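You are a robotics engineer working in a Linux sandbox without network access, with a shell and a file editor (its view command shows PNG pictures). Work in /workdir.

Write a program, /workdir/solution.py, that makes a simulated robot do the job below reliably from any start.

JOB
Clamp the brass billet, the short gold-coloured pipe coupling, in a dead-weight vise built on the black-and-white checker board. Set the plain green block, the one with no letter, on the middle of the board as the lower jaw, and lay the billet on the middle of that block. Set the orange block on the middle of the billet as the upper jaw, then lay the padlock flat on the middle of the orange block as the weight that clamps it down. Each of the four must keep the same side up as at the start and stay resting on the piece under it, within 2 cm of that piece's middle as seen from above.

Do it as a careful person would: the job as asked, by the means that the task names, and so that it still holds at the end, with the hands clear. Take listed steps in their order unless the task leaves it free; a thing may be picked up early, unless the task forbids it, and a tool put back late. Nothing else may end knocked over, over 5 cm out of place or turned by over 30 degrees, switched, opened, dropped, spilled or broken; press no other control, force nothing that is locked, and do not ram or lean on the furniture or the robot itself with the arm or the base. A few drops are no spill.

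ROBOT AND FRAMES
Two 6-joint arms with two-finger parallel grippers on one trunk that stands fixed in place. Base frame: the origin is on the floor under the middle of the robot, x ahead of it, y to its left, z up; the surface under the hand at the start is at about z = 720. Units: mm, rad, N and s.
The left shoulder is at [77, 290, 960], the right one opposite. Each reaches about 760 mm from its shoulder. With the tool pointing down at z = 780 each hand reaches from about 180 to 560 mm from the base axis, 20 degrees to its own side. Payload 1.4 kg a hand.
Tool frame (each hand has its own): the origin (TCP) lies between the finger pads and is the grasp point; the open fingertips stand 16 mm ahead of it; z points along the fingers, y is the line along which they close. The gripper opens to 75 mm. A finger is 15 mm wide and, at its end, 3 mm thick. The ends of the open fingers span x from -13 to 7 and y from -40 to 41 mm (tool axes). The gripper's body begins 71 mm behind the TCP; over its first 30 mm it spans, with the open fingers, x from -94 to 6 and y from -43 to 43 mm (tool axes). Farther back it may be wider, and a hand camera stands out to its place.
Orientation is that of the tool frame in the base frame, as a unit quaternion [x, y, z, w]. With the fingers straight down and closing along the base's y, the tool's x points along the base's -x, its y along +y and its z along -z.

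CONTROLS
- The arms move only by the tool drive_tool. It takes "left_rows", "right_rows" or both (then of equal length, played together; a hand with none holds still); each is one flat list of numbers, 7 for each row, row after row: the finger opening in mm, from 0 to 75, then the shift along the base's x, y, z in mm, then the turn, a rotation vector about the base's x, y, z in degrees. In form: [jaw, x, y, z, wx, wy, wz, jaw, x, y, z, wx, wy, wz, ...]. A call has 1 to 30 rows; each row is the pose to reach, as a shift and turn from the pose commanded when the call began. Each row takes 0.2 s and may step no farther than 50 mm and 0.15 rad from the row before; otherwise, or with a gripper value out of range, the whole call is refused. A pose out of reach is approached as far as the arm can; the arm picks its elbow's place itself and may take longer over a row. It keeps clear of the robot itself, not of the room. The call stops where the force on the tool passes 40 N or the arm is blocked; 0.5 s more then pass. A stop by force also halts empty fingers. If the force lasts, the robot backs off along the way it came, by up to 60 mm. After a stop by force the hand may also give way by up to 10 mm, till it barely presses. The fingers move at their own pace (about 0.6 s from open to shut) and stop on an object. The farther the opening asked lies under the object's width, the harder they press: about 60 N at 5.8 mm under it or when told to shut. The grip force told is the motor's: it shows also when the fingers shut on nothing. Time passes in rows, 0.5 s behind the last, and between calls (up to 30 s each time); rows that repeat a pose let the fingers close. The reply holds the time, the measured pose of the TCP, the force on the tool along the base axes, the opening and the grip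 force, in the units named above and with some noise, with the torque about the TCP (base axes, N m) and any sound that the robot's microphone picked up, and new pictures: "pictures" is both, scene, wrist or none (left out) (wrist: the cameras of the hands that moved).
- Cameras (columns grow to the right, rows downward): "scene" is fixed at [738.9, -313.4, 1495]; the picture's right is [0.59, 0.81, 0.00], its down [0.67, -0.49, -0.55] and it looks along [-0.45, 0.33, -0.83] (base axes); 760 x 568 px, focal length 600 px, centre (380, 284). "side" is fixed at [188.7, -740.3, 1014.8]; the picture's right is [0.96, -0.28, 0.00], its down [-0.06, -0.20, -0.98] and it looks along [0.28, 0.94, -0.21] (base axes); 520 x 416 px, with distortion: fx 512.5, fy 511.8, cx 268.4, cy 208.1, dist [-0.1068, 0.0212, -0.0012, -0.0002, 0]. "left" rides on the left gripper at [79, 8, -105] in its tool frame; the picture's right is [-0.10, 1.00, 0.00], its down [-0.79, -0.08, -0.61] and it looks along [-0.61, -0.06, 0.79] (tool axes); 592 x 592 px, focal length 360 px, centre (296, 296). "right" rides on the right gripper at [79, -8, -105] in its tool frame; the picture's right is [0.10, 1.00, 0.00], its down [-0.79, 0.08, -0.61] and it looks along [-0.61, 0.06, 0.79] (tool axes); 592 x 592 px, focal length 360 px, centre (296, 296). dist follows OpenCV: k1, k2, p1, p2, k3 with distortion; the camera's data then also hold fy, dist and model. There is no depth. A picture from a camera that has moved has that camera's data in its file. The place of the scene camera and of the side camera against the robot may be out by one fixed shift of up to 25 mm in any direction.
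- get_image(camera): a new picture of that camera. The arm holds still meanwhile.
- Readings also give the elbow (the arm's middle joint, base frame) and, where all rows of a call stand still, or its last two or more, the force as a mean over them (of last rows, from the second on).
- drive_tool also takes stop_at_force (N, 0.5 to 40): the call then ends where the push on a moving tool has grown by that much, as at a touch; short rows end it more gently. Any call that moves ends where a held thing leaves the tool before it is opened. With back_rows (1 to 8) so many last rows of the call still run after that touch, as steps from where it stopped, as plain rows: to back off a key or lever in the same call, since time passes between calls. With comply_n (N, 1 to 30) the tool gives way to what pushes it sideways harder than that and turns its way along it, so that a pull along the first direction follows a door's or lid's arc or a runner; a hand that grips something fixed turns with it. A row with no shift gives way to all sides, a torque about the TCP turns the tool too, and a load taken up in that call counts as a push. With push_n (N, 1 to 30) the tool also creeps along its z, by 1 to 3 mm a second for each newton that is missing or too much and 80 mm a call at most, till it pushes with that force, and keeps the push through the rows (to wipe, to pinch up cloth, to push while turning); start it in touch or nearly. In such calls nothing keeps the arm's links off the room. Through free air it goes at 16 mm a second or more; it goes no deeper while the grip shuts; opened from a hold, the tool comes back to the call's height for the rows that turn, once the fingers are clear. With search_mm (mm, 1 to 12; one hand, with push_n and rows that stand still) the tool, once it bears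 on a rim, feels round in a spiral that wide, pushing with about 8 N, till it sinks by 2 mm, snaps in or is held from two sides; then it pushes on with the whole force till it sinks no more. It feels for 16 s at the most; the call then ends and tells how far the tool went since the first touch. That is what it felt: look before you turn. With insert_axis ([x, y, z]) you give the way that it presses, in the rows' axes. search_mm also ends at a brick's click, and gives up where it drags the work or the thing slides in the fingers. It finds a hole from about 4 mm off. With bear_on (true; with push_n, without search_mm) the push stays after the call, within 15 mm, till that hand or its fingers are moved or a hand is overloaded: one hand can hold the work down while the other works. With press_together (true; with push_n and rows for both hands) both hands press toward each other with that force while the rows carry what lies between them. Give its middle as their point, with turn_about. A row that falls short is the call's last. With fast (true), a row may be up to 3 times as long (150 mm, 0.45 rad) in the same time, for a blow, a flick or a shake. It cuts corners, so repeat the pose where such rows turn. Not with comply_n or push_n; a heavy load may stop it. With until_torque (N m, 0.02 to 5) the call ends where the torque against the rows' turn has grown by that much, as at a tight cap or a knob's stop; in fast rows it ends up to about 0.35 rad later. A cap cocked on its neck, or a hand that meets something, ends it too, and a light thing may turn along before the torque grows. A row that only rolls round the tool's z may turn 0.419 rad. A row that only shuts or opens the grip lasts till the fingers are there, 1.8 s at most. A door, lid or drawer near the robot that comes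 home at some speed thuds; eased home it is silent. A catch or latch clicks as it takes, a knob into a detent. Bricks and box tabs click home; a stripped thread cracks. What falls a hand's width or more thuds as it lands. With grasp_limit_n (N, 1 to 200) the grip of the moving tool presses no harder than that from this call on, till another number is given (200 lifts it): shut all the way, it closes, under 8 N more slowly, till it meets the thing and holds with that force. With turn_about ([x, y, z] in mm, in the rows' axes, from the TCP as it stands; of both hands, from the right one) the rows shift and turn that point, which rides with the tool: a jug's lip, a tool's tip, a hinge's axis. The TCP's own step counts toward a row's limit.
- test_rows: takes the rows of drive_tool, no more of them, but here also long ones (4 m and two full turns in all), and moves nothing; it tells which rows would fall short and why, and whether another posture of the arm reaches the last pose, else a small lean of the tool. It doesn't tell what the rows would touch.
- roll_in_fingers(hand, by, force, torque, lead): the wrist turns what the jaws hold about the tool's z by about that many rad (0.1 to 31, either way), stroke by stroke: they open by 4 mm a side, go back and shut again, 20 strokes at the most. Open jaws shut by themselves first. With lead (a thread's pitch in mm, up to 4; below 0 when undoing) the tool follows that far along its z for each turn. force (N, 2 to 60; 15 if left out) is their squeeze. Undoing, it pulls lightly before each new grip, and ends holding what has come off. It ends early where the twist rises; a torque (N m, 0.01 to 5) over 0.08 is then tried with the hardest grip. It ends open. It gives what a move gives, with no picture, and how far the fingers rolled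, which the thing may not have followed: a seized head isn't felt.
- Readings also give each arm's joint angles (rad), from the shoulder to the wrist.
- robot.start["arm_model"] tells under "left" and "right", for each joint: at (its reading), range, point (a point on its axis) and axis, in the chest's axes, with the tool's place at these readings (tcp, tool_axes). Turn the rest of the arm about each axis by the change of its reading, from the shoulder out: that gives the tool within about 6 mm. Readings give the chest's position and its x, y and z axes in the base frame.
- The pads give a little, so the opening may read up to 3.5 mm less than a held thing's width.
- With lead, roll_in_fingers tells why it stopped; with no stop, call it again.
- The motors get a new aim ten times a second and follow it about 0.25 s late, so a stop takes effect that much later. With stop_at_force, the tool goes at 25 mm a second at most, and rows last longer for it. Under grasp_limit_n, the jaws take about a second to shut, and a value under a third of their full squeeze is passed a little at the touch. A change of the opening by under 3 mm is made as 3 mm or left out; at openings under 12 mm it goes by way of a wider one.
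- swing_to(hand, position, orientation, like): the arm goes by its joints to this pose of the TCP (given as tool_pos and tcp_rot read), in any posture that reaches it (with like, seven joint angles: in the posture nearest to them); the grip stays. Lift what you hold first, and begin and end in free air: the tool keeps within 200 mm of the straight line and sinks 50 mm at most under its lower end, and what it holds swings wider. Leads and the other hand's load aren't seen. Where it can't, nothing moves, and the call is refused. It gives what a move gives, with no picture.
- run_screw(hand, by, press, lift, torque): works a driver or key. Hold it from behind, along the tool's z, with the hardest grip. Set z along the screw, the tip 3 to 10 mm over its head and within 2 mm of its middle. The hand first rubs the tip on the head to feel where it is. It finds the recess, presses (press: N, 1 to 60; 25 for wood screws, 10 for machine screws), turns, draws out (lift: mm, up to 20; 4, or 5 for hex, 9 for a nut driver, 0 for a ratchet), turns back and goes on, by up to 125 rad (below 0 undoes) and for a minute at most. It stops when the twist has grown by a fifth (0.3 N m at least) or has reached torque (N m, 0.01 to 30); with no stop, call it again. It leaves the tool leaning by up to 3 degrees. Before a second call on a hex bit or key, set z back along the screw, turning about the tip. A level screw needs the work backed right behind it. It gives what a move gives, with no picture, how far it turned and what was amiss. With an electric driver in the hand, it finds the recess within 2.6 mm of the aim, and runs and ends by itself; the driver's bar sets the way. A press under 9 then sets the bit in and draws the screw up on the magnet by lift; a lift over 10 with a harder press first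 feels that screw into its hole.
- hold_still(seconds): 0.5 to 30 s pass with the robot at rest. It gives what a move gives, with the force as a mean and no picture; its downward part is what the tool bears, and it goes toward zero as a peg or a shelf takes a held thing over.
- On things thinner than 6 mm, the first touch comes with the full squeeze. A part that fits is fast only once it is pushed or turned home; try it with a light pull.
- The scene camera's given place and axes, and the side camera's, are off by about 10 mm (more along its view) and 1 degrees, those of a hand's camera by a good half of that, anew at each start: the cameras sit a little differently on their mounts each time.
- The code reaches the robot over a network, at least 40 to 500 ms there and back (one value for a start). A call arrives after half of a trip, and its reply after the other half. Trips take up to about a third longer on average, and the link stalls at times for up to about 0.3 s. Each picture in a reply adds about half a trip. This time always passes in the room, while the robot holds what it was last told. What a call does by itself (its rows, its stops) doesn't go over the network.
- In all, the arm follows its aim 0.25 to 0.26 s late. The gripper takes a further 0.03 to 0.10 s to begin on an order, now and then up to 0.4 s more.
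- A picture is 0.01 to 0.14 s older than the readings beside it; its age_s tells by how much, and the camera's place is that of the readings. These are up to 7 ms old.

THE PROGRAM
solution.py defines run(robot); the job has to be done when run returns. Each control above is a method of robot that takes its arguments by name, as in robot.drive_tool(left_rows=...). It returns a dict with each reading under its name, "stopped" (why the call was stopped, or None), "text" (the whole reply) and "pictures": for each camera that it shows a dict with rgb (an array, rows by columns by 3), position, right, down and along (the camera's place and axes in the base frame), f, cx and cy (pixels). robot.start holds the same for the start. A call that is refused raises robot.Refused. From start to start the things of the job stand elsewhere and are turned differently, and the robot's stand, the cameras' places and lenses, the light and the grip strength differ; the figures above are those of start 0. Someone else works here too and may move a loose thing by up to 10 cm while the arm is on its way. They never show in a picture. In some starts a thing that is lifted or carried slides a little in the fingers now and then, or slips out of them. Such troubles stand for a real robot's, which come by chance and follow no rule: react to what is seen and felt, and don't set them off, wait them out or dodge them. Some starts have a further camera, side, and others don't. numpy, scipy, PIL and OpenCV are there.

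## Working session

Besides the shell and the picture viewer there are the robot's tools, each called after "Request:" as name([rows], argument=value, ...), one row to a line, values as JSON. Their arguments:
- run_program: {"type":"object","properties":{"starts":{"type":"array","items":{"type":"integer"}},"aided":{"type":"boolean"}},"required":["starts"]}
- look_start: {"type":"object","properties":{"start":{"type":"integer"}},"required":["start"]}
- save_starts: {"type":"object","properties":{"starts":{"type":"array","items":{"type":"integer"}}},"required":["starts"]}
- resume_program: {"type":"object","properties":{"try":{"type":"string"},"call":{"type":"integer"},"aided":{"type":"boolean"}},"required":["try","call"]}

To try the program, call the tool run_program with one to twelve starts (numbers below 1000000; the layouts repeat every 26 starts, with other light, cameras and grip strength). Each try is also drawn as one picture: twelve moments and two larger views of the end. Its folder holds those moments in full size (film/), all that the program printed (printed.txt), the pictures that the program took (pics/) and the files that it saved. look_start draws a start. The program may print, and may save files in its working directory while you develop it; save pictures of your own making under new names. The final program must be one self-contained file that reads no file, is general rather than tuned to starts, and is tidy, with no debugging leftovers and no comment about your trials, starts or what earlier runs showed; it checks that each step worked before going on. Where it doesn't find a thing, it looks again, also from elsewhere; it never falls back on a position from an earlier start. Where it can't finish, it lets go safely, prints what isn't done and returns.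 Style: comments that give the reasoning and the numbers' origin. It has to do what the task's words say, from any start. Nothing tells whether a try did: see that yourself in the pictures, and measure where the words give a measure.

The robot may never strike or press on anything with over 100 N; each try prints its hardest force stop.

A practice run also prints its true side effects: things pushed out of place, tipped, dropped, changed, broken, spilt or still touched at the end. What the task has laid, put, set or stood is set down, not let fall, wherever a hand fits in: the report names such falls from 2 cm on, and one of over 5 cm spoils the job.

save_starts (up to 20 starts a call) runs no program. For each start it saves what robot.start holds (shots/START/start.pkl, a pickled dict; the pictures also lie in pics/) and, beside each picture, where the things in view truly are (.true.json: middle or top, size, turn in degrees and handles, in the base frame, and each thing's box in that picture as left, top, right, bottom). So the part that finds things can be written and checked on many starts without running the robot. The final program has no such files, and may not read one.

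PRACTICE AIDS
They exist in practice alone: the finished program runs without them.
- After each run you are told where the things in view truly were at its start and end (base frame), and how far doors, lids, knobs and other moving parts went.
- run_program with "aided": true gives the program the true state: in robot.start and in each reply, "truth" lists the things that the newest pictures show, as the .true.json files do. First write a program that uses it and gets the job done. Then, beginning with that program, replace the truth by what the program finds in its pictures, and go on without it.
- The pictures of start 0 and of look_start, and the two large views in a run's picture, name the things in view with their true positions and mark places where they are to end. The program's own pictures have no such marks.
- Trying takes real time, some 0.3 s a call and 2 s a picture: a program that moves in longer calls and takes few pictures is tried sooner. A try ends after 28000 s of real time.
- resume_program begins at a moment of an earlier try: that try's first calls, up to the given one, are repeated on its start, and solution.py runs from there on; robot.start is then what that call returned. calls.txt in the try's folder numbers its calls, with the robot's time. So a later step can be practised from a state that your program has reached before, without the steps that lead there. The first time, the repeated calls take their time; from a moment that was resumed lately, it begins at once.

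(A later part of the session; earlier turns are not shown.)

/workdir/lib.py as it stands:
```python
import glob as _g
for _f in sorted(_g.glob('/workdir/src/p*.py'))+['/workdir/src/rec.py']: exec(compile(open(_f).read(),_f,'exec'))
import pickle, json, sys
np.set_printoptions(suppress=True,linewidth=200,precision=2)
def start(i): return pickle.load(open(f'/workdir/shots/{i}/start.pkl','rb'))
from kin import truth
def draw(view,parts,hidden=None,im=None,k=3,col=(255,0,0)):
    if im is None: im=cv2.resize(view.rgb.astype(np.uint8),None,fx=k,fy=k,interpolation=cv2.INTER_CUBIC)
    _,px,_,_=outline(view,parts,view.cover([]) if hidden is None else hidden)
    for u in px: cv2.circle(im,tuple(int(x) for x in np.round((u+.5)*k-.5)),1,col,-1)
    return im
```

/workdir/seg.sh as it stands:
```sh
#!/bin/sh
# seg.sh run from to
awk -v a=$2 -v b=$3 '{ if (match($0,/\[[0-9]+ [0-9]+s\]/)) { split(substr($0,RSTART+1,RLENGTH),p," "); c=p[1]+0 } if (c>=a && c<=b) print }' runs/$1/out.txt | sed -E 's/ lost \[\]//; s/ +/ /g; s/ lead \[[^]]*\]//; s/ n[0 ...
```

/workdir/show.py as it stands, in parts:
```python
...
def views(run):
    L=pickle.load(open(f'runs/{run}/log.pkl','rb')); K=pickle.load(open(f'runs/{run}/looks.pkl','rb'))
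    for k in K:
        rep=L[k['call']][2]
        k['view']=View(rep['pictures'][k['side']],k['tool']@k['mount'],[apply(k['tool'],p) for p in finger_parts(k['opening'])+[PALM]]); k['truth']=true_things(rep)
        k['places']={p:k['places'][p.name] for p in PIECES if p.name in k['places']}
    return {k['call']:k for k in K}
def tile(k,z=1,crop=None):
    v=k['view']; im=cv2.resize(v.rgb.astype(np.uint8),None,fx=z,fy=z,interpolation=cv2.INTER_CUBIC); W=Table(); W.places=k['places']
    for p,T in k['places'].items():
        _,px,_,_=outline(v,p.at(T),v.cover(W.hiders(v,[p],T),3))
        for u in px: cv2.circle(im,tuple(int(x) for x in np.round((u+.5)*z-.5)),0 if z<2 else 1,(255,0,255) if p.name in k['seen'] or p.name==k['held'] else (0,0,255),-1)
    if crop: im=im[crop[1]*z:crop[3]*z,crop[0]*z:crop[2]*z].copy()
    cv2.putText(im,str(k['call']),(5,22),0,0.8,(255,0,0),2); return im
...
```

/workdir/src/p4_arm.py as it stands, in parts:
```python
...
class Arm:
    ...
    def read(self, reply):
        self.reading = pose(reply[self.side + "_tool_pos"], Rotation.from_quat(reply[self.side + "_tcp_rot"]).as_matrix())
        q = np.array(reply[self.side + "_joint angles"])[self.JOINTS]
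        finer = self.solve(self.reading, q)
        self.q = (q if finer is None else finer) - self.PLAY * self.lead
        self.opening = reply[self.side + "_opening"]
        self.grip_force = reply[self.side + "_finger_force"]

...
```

```bash
cd /workdir; for s in 0 5 9 10 15 16 23 24; do echo "== $s"; grep -E "TAKE|PUT|TROUBLE|LOCATE|SET DOWN|RELEASE|cpu|Trace" runs/011_start$s/out.txt | cut -c1-120; done
```

```text
== 0
[37 93s] TAKE green block right heading 39 tilt 35 open 75.0 [409.6 96.7 739.6 38.5 0.1 -0.1]
[47 115s] PUT green block
[57 134s] RELEASE
[60 140s] TAKE billet right heading 1 tilt 35 open 75.0 [395.6 20.6 732.2 1.0 0.6 0.4]
[70 158s] PUT billet
[81 175s] RELEASE
[84 180s] TAKE orange block left heading -21 tilt 45 open 75.0 [541.3 131.5 733.8 -21.4 0.0 -0.0]
[95 204s] PUT orange block
[105 220s] RELEASE
[108 225s] TAKE padlock right heading 1 tilt 40 open 75.0 [395.1 -214.8 727.6 0.7 0.0 0.0]
[119 250s] PUT padlock
[129 266s] RELEASE
[132 272s] LOCATE padlock
cpu 34.568302342
== 5
[37 101s] TAKE green block right heading 89 tilt 30 open 75.0 [382.8 107.3 739.6 -1.0 -0.1 0.0]
[47 127s] PUT green block
[54 145s] RELEASE
[57 151s] TAKE billet right heading -3 tilt 10 open 75.0 [336.3 -23.0 733.4 -3.4 -0.0 -0.0]
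[67 170s] PUT billet
[74 186s] RELEASE
[77 192s] TAKE orange block left heading -1 tilt 45 open 75.0 [515.5 121.2 733.8 -0.5 -0.1 0.1]
[88 217s] PUT orange block
[94 230s] RELEASE
[97 236s] TAKE padlock right heading 0 tilt 35 open 54 [434.2 -219.4 727.0 -0.4 0.0 0.1]
[101 249s] TROUBLE the padlock is not where it was | None
[106 256s] TAKE padlock right heading 1 tilt 20 open 75.0 [443.4 -295.2 726.3 1.2 -0.1 -0.0]
[116 274s] PUT padlock
[122 286s] RELEASE
[125 292s] LOCATE padlock
cpu 32.230898363
== 9
[37 100s] TAKE green block right heading 100 tilt 40 open 64 [338.5 129.6 739.7 99.5 -0.1 -0.0]
[47 127s] PUT green block
[54 146s] RELEASE
[57 152s] TAKE billet right heading 1 tilt 35 open 75.0 [503.6 6.6 733.0 1.1 0.1 0.1]
[62 163s] TROUBLE the billet has moved | None
[66 169s] TAKE billet right heading 9 tilt 35 open 75.0 [417.2 39.2 733.8 9.3 -0.3 -0.0]
[76 188s] PUT billet
[82 200s] RELEASE
[85 206s] TAKE orange block right heading 12 tilt 35 open 75.0 [420.7 149.2 734.9 12.1 0.3 -0.1]
[97 228s] PUT orange block
[103 241s] RELEASE
[106 247s] TAKE padlock right heading 1 tilt 20 open 75.0 [375.2 -175.4 727.6 1.3 -0.0 -0.0]
[116 265s] PUT padlock
[122 277s] RELEASE
[125 283s] LOCATE padlock
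cpu 36.653903281
== 10
[37 101s] TAKE green block right heading 38 tilt 35 open 75.0 [428.4 135.6 739.6 37.6 0.2 -0.1]
[47 124s] PUT green block
[53 138s] RELEASE
[56 144s] TAKE billet right heading 1 tilt 35 open 75.0 [400.6 -30.0 733.4 1.4 -0.0 0.0]
[66 164s] PUT billet
[72 175s] RELEASE
[75 182s] LOCATE billet
[77 186s] TAKE orange block left heading 37 tilt 45 open 75.0 [588.7 126.1 734.6 37.0 0.2 0.2]
[88 211s] PUT orange block
[94 225s] RELEASE
[97 231s] TAKE padlock right heading 0 tilt 20 open 75.0 [405.7 -132.2 727.3 0.4 -0.0 -0.1]
[108 257s] PUT padlock
[114 269s] RELEASE
[117 275s] LOCATE padlock
cpu 30.870128886
== 15
[37 100s] TAKE green block left heading -86 tilt 45 open 75.0 [381.5 133.2 739.6 4.1 0.0 0.0]
[48 131s] PUT green block
[58 151s] RELEASE
[61 157s] TAKE billet right heading 0 tilt 40 open 75.0 [431.9 -81.4 733.4 0.1 -0.0 -0.1]
[74 188s] PUT billet
[80 199s] RELEASE
[83 205s] TAKE orange block left heading -5 tilt 45 open 75.0 [545.6 157.0 733.0 -5.0 -0.3 -0.0]
[94 230s] PUT orange block
[100 245s] RELEASE
[103 251s] TAKE padlock right heading 0 tilt 30 open 75.0 [461.6 -184.4 730.1 0.1 0.1 0.1]
[114 277s] PUT padlock
[120 294s] RELEASE
[123 300s] LOCATE padlock
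cpu 44.460641236
== 16
[37 96s] TAKE green block left heading -3 tilt 40 open 75.0 [429.4 134.5 739.6 -2.8 -0.1 0.1]
[48 124s] PUT green block
[55 138s] RELEASE
[58 144s] TAKE billet left heading 1 tilt 40 open 75.0 [476.4 -58.4 732.5 1.2 -0.1 0.1]
[61 152s] TROUBLE the billet has moved | None
[65 157s] TAKE billet right heading -1 tilt 45 open 75.0 [518.9 -128.5 731.1 179.4 -0.0 0.1]
[76 183s] PUT billet
[82 193s] RELEASE
[85 199s] TAKE orange block left heading -9 tilt 45 open 75.0 [589.0 133.1 733.5 -9.0 -0.0 0.3]
[96 224s] PUT orange block
[102 236s] RELEASE
[105 242s] TAKE padlock right heading 2 tilt 45 open 75.0 [450.1 -249.6 727.6 1.8 0.0 -0.0]
[116 266s] PUT padlock
[122 279s] RELEASE
[125 285s] LOCATE padlock
cpu 34.546595175
== 23
[37 102s] TAKE green block right heading 2 tilt 20 open 75.0 [367.3 57.0 739.5 2.4 -0.0 -0.1]
[47 124s] PUT green block
[56 144s] RELEASE
[59 151s] TAKE billet right heading 2 tilt 20 open 66 [353.4 -123.4 733.4 2.4 -0.1 -0.1]
[69 170s] PUT billet
[75 182s] RELEASE
[78 188s] TAKE orange block right heading 18 tilt 30 open 75.0 [453.2 87.7 731.9 18.3 -0.0 -0.2]
[88 207s] PUT orange block
[94 219s] RELEASE
[97 225s] TAKE padlock right heading 2 tilt 20 open 75.0 [378.6 -186.2 725.7 2.0 0.0 0.0]
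[107 244s] PUT padlock
[113 256s] RELEASE
[116 262s] LOCATE padlock
cpu 28.625158756
== 24
[37 94s] TAKE green block right heading 94 tilt 25 open 75.0 [334.5 166.0 739.8 4.0 -0.1 -0.0]
[47 116s] PUT green block
[56 133s] RELEASE
[59 139s] TAKE billet left heading 1 tilt 25 open 75.0 [377.5 96.6 734.3 0.8 0.1 0.3]
[70 163s] PUT billet
[76 174s] RELEASE
[79 180s] TAKE orange block left heading -14 tilt 30 open 75.0 [455.0 164.6 735.6 75.9 -0.1 -0.0]
[89 197s] PUT orange block
[97 209s] RELEASE
[100 215s] TAKE padlock right heading 1 tilt 15 open 75.0 [337.7 12.8 728.2 0.9 0.1 -0.1]
[111 240s] PUT padlock
[121 255s] RELEASE
[124 260s] LOCATE padlock
cpu 31.178648365
```

View /workdir/runs/011_start10/film.png

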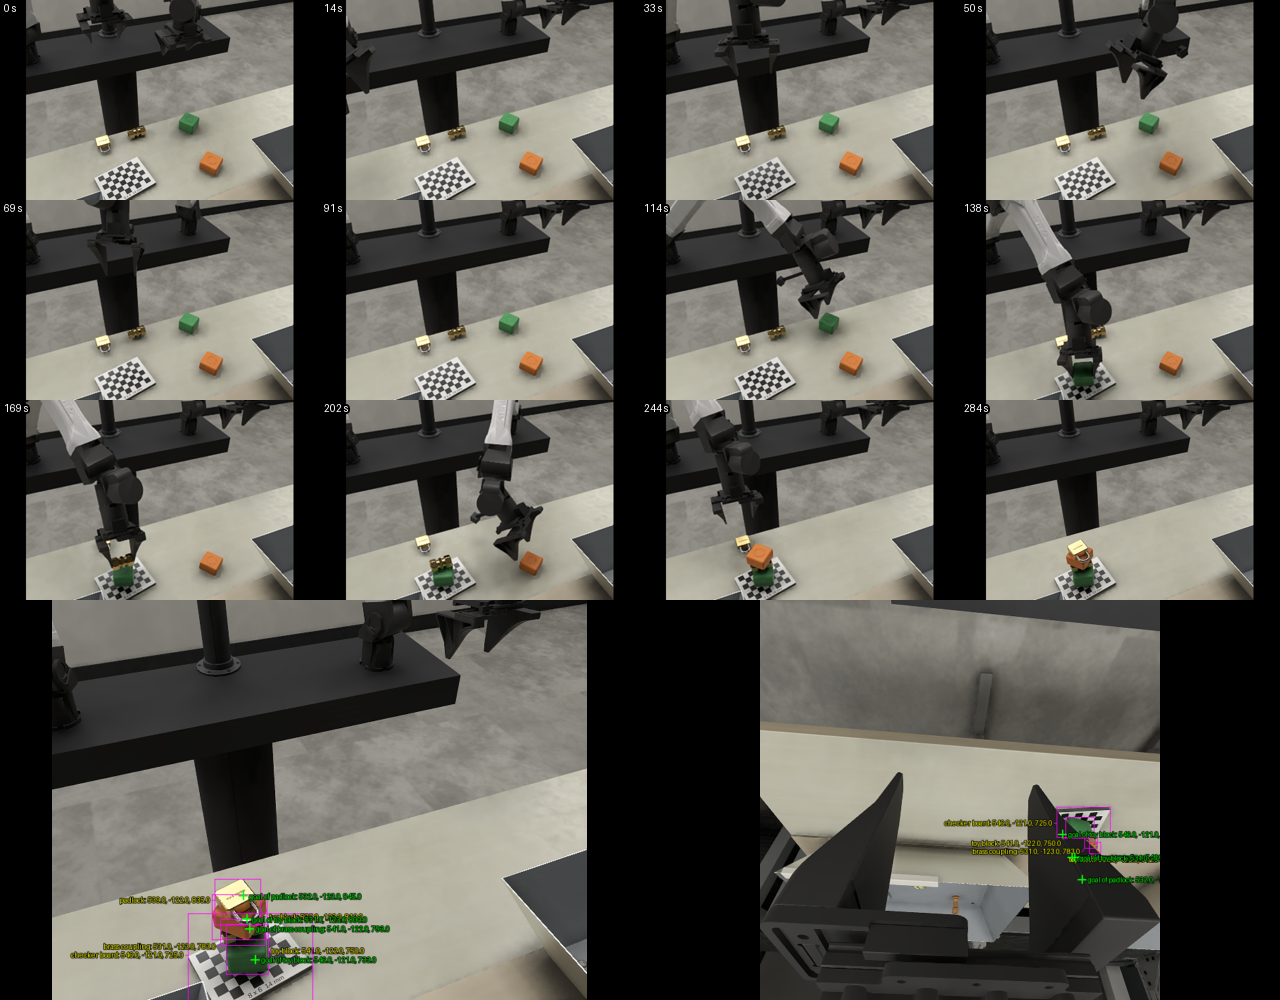

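```bash
cd /workdir && ./seg.sh 011_start10 63 77; echo; ./seg.sh 011_start0 70 84
```

```text
[63 159s] look tool [400.3 -27. 741.4] open 75.0 seen ['billet', 'padlock'] stack 1
 [65 163s] follow to [400.9 -26. 755.8] miss [-0.9 -0.7 -1.4 -0.3 0.4 0.1] F [-0.3, 0.3, -3.5]
[66 164s] look tool [400. -26.7 754.4] open 51.4 seen ['green', 'orange', 'padlock'] stack 1
 held billet in hand [ 0.2 -0.1 9.5] pose [405.3 -26.8 746.5 1.2 -0.0 0.1] fit (0.7, 0.72, 7) TRUE [[397.0, -38.0, 747.0], 0]
[66 164s] PUT billet
 [67 169s] follow to [ 548.4 -107.5 810. ] miss [-2.4 -0.7 -2.9 -0.3 0.5 -0.2] F [-5.1, -1.5, -0.2]
[68 170s] look tool [ 546.1 -108.1 807.1] open 51.4 seen ['green'] stack 1
 held billet in hand [-3.9 0.3 13.9] pose [557.2 -107.9 797.9 -0.1 0.4 0.2] fit (0.73, 0.78, 7) TRUE [[541.0, -120.0, 800.0], 1]
 offset [ 5.9 1.4 15.9] board False true [ 0. 2. 50.] yaw -91.0 
 [69 172s] follow to [ 540.1 -109.6 795.1] miss [-2. -1.3 -1.3 -0.1 0.5 0.1] F [3.4, 1.2, -1.0]
[70 173s] look tool [ 538.1 -110.9 793.8] open 51.4 seen ['green'] stack 1
 held billet in hand [-4.5 0.9 14.6] pose [550.0 -110.0 784.3 0.3 0.5 0.2] fit (0.73, 0.76, 7) TRUE [[533.0, -123.0, 786.0], 1]
 offset [-1. -0.4 1.3] board False true [-8. -1. 36.] yaw -91.0 
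 [71 174s] follow to [ 538.1 -110.9 791.6] miss [-1.2 -0.4 -0.7 0.1 0. 0.1] F [0.0, 0.6, 0.1]
[72 175s] look tool [ 536.8 -111.3 790.7] open 51.4 seen ['green'] stack 1
 held billet in hand [-4.6 1. 14.6] pose [548.9 -110.3 781.2 0.5 0.5 0.0] fit (0.76, 0.77, 7) TRUE [[532.0, -123.0, 784.0], 1]
 offset [-2.1 -0.7 -1.2] board False true [-9. -1. 34.] yaw -91.0 
[72 175s] RELEASE
 [74 181s] follow to [ 494.8 -110.9 852.6] miss [ 1.8 0.4 0.6 0. -0.2 -0. ] F [3.5, 0.4, -1.6]
[75 182s] look tool [ 496.6 -110.6 853.2] open 75.0 seen ['green'] stack 1
 offset [-4.8 -0.4 -0. ] board False true [-10. -1. 34.] yaw -91.0 
[75 182s] LOCATE billet
 [76 185s] follow to [ 509.4 -113. 902.5] miss [ 1.4 0.5 1.1 0.2 -0.5 -0.1] F [-4.6, -1.7, -0.4]
[77 186s] look tool [ 510.9 -112.6 903.6] open 75.0 seen ['green', 'billet', 'orange'] stack 1
 offset [-8.1 -0.7 -0. ] board False true [-10. -1. 34.] yaw -91.0 
[77 186s] TAKE orange block heading 37 tilt 45 open 75.0 [588.7 126.1 734.6 37.0 0.2 0.2]

[70 158s] look tool [391.9 19.9 753.2] open 51.2 seen ['orange'] stack 1
 held billet in hand [ 1.9 -0.6 10. ] pose [396.1 19.4 743.9 0.6 -0.1 0.5] fit (0.84, 0.88, 7) TRUE [[392.0, 11.0, 746.0], 1]
[70 158s] PUT billet
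 [71 163s] follow to [588.6 -42.9 811.7] miss [-3.2 -2.1 -2. -0.2 0.4 -0. ] F [-6.8, -2.1, -0.8]
[72 164s] look tool [585.4 -45. 809.6] open 51.2 seen ['green'] stack 1
 held billet in hand [ 3.4 -0.5 10.2] pose [588.3 -44.6 799.3 15.2 0.4 -0.0] fit (0.76, 0.78, 7) TRUE [[585.0, -56.0, 799.0], 1]
 offset [-11.1 -2.3 15.5] board False true [-11. -2. 49.] yaw -76.0 
 [73 166s] follow to [596.5 -42.6 809.6] miss [-2. -0.7 -2.3 -0.2 0.6 -0. ] F [-6.4, -2.7, -0.6]
[74 166s] look tool [594.4 -43.3 807.3] open 51.2 seen ['green'] stack 1
 held billet in hand [ 3.5 -0.5 10.1] pose [597.2 -43.0 797.0 15.2 0.5 0.2] fit (0.81, 0.81, 7) TRUE [[593.0, -54.0, 797.0], 1]
 offset [-2.4 -0.4 13.4] board False true [-3. 0. 47.] yaw -76.0 
 [75 168s] follow to [596.7 -42.9 797.4] miss [-3. -2. -2.1 -0.6 0.6 -0.1] F [-1.3, -1.3, 0.9]
[76 169s] look tool [593.7 -44.9 795.2] open 51.2 seen ['green'] stack 1
 held billet in hand [ 3.4 -0.4 10.2] pose [596.6 -44.7 784.8 14.9 0.6 0.5] fit (0.82, 0.83, 7) TRUE [[593.0, -56.0, 785.0], 1]
 offset [-7.6 -1.9 5.4] board False true [-3. -2. 35.] yaw -76.0 
 [77 170s] follow to [601.3 -43.2 793.3] miss [0. 0.9 0.5 0. 0.3 0.3] F [-7.2, -3.1, 0.7]
[78 171s] look tool [601.4 -42.3 794. ] open 51.2 seen ['green'] stack 1
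 held billet in hand [ 3.7 -0.5 9.9] pose [604.1 -42.1 783.8 15.2 0.0 -0.1] fit (0.74, 0.76, 7) TRUE [[600.0, -53.0, 784.0], 1]
 offset [0.8 0.8 3.1] board False true [ 4. 1. 34.] yaw -76.0 
 [79 172s] follow to [601.4 -42.3 789.8] miss [ 1.8 1.4 4. 0.3 -0.5 0.1] F [-1.5, -0.9, 2.9]
 [80 174s] follow to [601.4 -42.3 788.3] miss [ 3.3 2.2 5.5 0.5 -1. 0.1] F [0.0, 0.3, 3.6]
[81 175s] look tool [604.9 -40.1 793.8] open 51.2 seen ['green'] stack 1
 held billet in hand [ 3.6 -0.5 9.9] pose [607.7 -39.8 783.7 15.2 -1.1 -0.5] fit (0.78, 0.78, 7) TRUE [[605.0, -51.0, 784.0], 3]
 offset [5.7 2.8 2.5] board False true [ 8. 3. 34.] yaw -76.0 
[81 175s] RELEASE
 [83 179s] follow to [561.3 -52.7 850.4] miss [ 0. 1.3 -2.4 0.1 0.1 -0.2] F [5.8, 2.6, -1.2]
[84 180s] look tool [561.3 -51.4 848. ] open 75.0 seen ['green', 'billet'] stack 1
 offset [ 6.6 2.7 -0. ] board False true [ 8. 2. 34.] yaw -76.0 
[84 180s] TAKE orange block heading -21 tilt 45 open 75.0 [541.3 131.5 733.8 -21.4 0.0 -0.0]
```

```bash
cd /workdir && cat > rel.py <<'EOF'
import re,sys,glob
# the last offsets before and after every release
for f in sorted(sum((glob.glob(f'runs/{p}*/out.txt') for p in sys.argv[1:]),[])):
    L=open(f).read().split('\n'); print(f)
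    for i,l in enumerate(L):
        if 'RELEASE' in l:
            b=[x for x in L[:i] if 'offset' in x][-2:]; a=[x for x in L[i:] if 'offset' in x][:1]
            h=[x for x in L[:i] if 'held' in x][-1].split()[1]
            print('  ',f'{h:8}',' -> '.join(re.sub(r' +',' ',re.sub(r'board \w+|offset|yaw.*','',x)) for x in b+a))
EOF
python3 rel.py 011_
```

```text
runs/011_start0/out.txt
   green     [-3.8 -1.9 1.6] true [ 0. 0. 27.]  ->  [-2. -2.1 -0.2] true [-1. -1. 25.]  ->  [-1.9 -1.9 -0.5] true [-1. -1. 25.] 
   billet    [0.8 0.8 3.1] true [ 4. 1. 34.]  ->  [5.7 2.8 2.5] true [ 8. 3. 34.]  ->  [ 6.6 2.7 -0. ] true [ 8. 2. 34.] 
   orange    [-0.4 -0.3 5.2] true [ 0. -1. 33.]  ->  [-0.1 -0.8 0.4] true [ 0. -1. 28.]  ->  [ 0.4 -1.1 -0. ] true [ 1. -1. 28.] 
   padlock   [-1.6 -0.8 2. ] true [ 6. 5. 24.]  ->  [-0.6 -0.2 0.1] true [ 6. 5. 23.]  ->  [-1.1 -0.6 -0. ] true [ 7. 5. 23.] 
runs/011_start10/out.txt
   green     [1. 0.6 5.5] true [-5. 0. 32.]  ->  [ 1.5 0.8 -0.5] true [-5. 0. 26.]  ->  [-0.4 -0.6 -1.2] true [-5. -1. 25.] 
   billet    [-1. -0.4 1.3] true [-8. -1. 36.]  ->  [-2.1 -0.7 -1.2] true [-9. -1. 34.]  ->  [-4.8 -0.4 -0. ] true [-10. -1. 34.] 
   orange    [-0.6 1.2 2.4] true [ 0. 1. 30.]  ->  [-0.3 0.7 0.4] true [ 0. 0. 28.]  ->  [ 0.1 0.4 -0. ] true [ 1. 0. 28.] 
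   padlock   [-2. -1.2 0.6] true [ 7. 1. 23.]  ->  [-1.3 -1.1 0.1] true [ 8. 1. 22.]  ->  [-1.5 -1.1 -0. ] true [ 7. 1. 23.] 
runs/011_start15/out.txt
   green     [ 1.6 -0.4 2.6] true [-3. 0. 28.]  ->  [ 1.4 -0.2 0.4] true [-3. 1. 25.]  ->  [0.4 1.2 0.5] true [-3. 1. 25.] 
   billet    [-3.2 0.6 3.4] true [-2. 0. 36.]  ->  [-2.6 0.6 0.8] true [-1. 0. 34.]  ->  [-1.3 0.8 0. ] true [-1. 0. 34.] 
   orange    [-2. 1.8 5.8] true [-1. 2. 33.]  ->  [-1.3 1.1 0.8] true [-1. 1. 28.]  ->  [-0.9 1. 0. ] true [-1. 1. 28.] 
   padlock   [ 0.1 -0.1 4.2] true [11. -4. 27.]  ->  [-1. -0.9 0.1] true [ 9. -5. 22.]  ->  [-0.9 0.4 0. ] true [ 8. -6. 23.] 
runs/011_start16/out.txt
   green     [-2.1 -0.5 3.6] true [-2. -3. 29.]  ->  [-1.3 -1.4 -0.1] true [-1. -4. 25.]  ->  [-1.3 -1. 0.7] true [-1. -4. 25.] 
   billet    [-2.3 0.7 0.4] true [-2. 1. 34.]  ->  [-0.8 1.7 0.3] true [-1. 1. 34.]  ->  [-1. 1.8 -0. ] true [-1. 1. 34.] 
   orange    [-2.3 0. 4.5] true [-2. 0. 32.]  ->  [-1.8 -0.1 0.1] true [-2. 0. 28.]  ->  [-1.7 -0.2 -0. ] true [-2. 0. 28.] 
   padlock   [-1. -2.1 1. ] true [ 9. 2. 23.]  ->  [ 1.4 -0.7 -0.1] true [10. 3. 22.]  ->  [ 0.7 -1.5 0. ] true [10. 3. 23.] 
runs/011_start23/out.txt
   green     [-0.7 0.3 2.8] true [-4. 0. 28.]  ->  [0.5 1.1 1.3] true [-2. 1. 26.]  ->  [-0.7 1.5 -0. ] true [-3. 0. 25.] 
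   billet    [-1.1 -1.4 2.4] true [-2. -2. 37.]  ->  [-2.2 -1.9 -1.5] true [-3. -2. 34.]  ->  [-2.6 -2.4 -0. ] true [-3. -3. 34.] 
   orange    [-2.1 -1.6 -0.3] true [-3. -1. 28.]  ->  [-2. -1.5 -0.4] true [-3. -2. 28.]  ->  [-2.1 -1.7 -0. ] true [-3. -2. 28.] 
   padlock   [-0.7 -2.1 3.5] true [11. 4. 26.]  ->  [-0.6 -2.2 -0.3] true [10. 4. 22.]  ->  [-0.8 -2.3 0. ] true [10. 4. 23.] 
runs/011_start24/out.txt
   green     [-0.5 -1.8 2.1] true [-1. 1. 28.]  ->  [-0.9 -2.6 -0.7] true [-2. 0. 25.]  ->  [ 0.3 -3. -0.3] true [-1. 0. 25.] 
   billet    [-3.4 0.3 4.7] true [-3. 1. 38.]  ->  [-3.8 0.2 -0.3] true [-4. 1. 34.]  ->  [-4. 0.4 -0. ] true [-4. 1. 34.] 
   orange    [-0.7 -0.2 3.9] true [ 0. 0. 32.]  ->  [-0.4 -0.5 0.4] true [ 1. -1. 28.]  ->  [-0.2 -0.7 -0. ] true [ 1. -1. 28.] 
   padlock   [1.1 0.7 1. ] true [11. 7. 23.]  ->  [1.2 0.7 1. ] true [11. 7. 23.]  ->  [ 1.7 0.9 -0. ] true [11. 7. 23.] 
runs/011_start5/out.txt
   green     [-1.9 -1.1 4.9] true [-3. 1. 30.]  ->  [-1.7 -2. 0.2] true [-3. 0. 25.]  ->  [-3.2 -1.9 0.1] true [-3. 0. 25.] 
   billet    [-0.6 0.3 5.2] true [-1. 2. 35.]  ->  [-0.6 0.6 3.7] true [-1. 2. 33.]  ->  [-0.3 0.8 0. ] true [-1. 2. 34.] 
   orange    [-1. 1.8 4. ] true [ 0. 2. 32.]  ->  [-1.3 1.9 0.7] true [ 0. 2. 28.]  ->  [-0.8 1.6 0. ] true [ 0. 2. 28.] 
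   padlock   [-2.5 -0.9 0.9] true [ 8. 0. 23.]  ->  [-1.9 -0.9 0.6] true [ 9. 0. 22.]  ->  [-2. -1.1 -0. ] true [ 9. -1. 23.] 
runs/011_start9/out.txt
   green     [-0.8 -0.5 5. ] true [-4. -2. 31.]  ->  [ 2.8 -0.7 -0. ] true [-3. -2. 26.]  ->  [ 1.1 -0.2 -1.1] true [-4. -2. 25.] 
   billet    [-2.1 0.9 3.2] true [-3. 1. 37.]  ->  [-2.4 1.3 -0.1] true [-3. 1. 34.]  ->  [-2.5 1.4 -0. ] true [-3. 1. 34.] 
   orange    [-2.4 -1.2 4. ] true [-3. -1. 32.]  ->  [-3.4 -1.6 0.1] true [-4. -1. 28.]  ->  [-3. -1.5 0. ] true [-3. -1. 28.] 
   padlock   [-0.2 -2.8 1.7] true [12. -4. 24.]  ->  [-0.5 -3.2 -0.3] true [11. -4. 22.]  ->  [-1. -3.2 0. ] true [11. -4. 23.] 
```

```bash
cd /workdir && cat > t8.py <<'EOF'
from show import *
ims=[]
for run,cs in (('011_start10',(66,68,72)),('011_start0',(70,76,78))):
    V=views(run); ims.append(np.hstack([tile(V[c],3,(200,110,420,360)) for c in cs]))
cv2.imwrite('viz/a.png',np.vstack(ims)[:,:,::-1])
EOF
python3 t8.py
```

```text
(no output)
```

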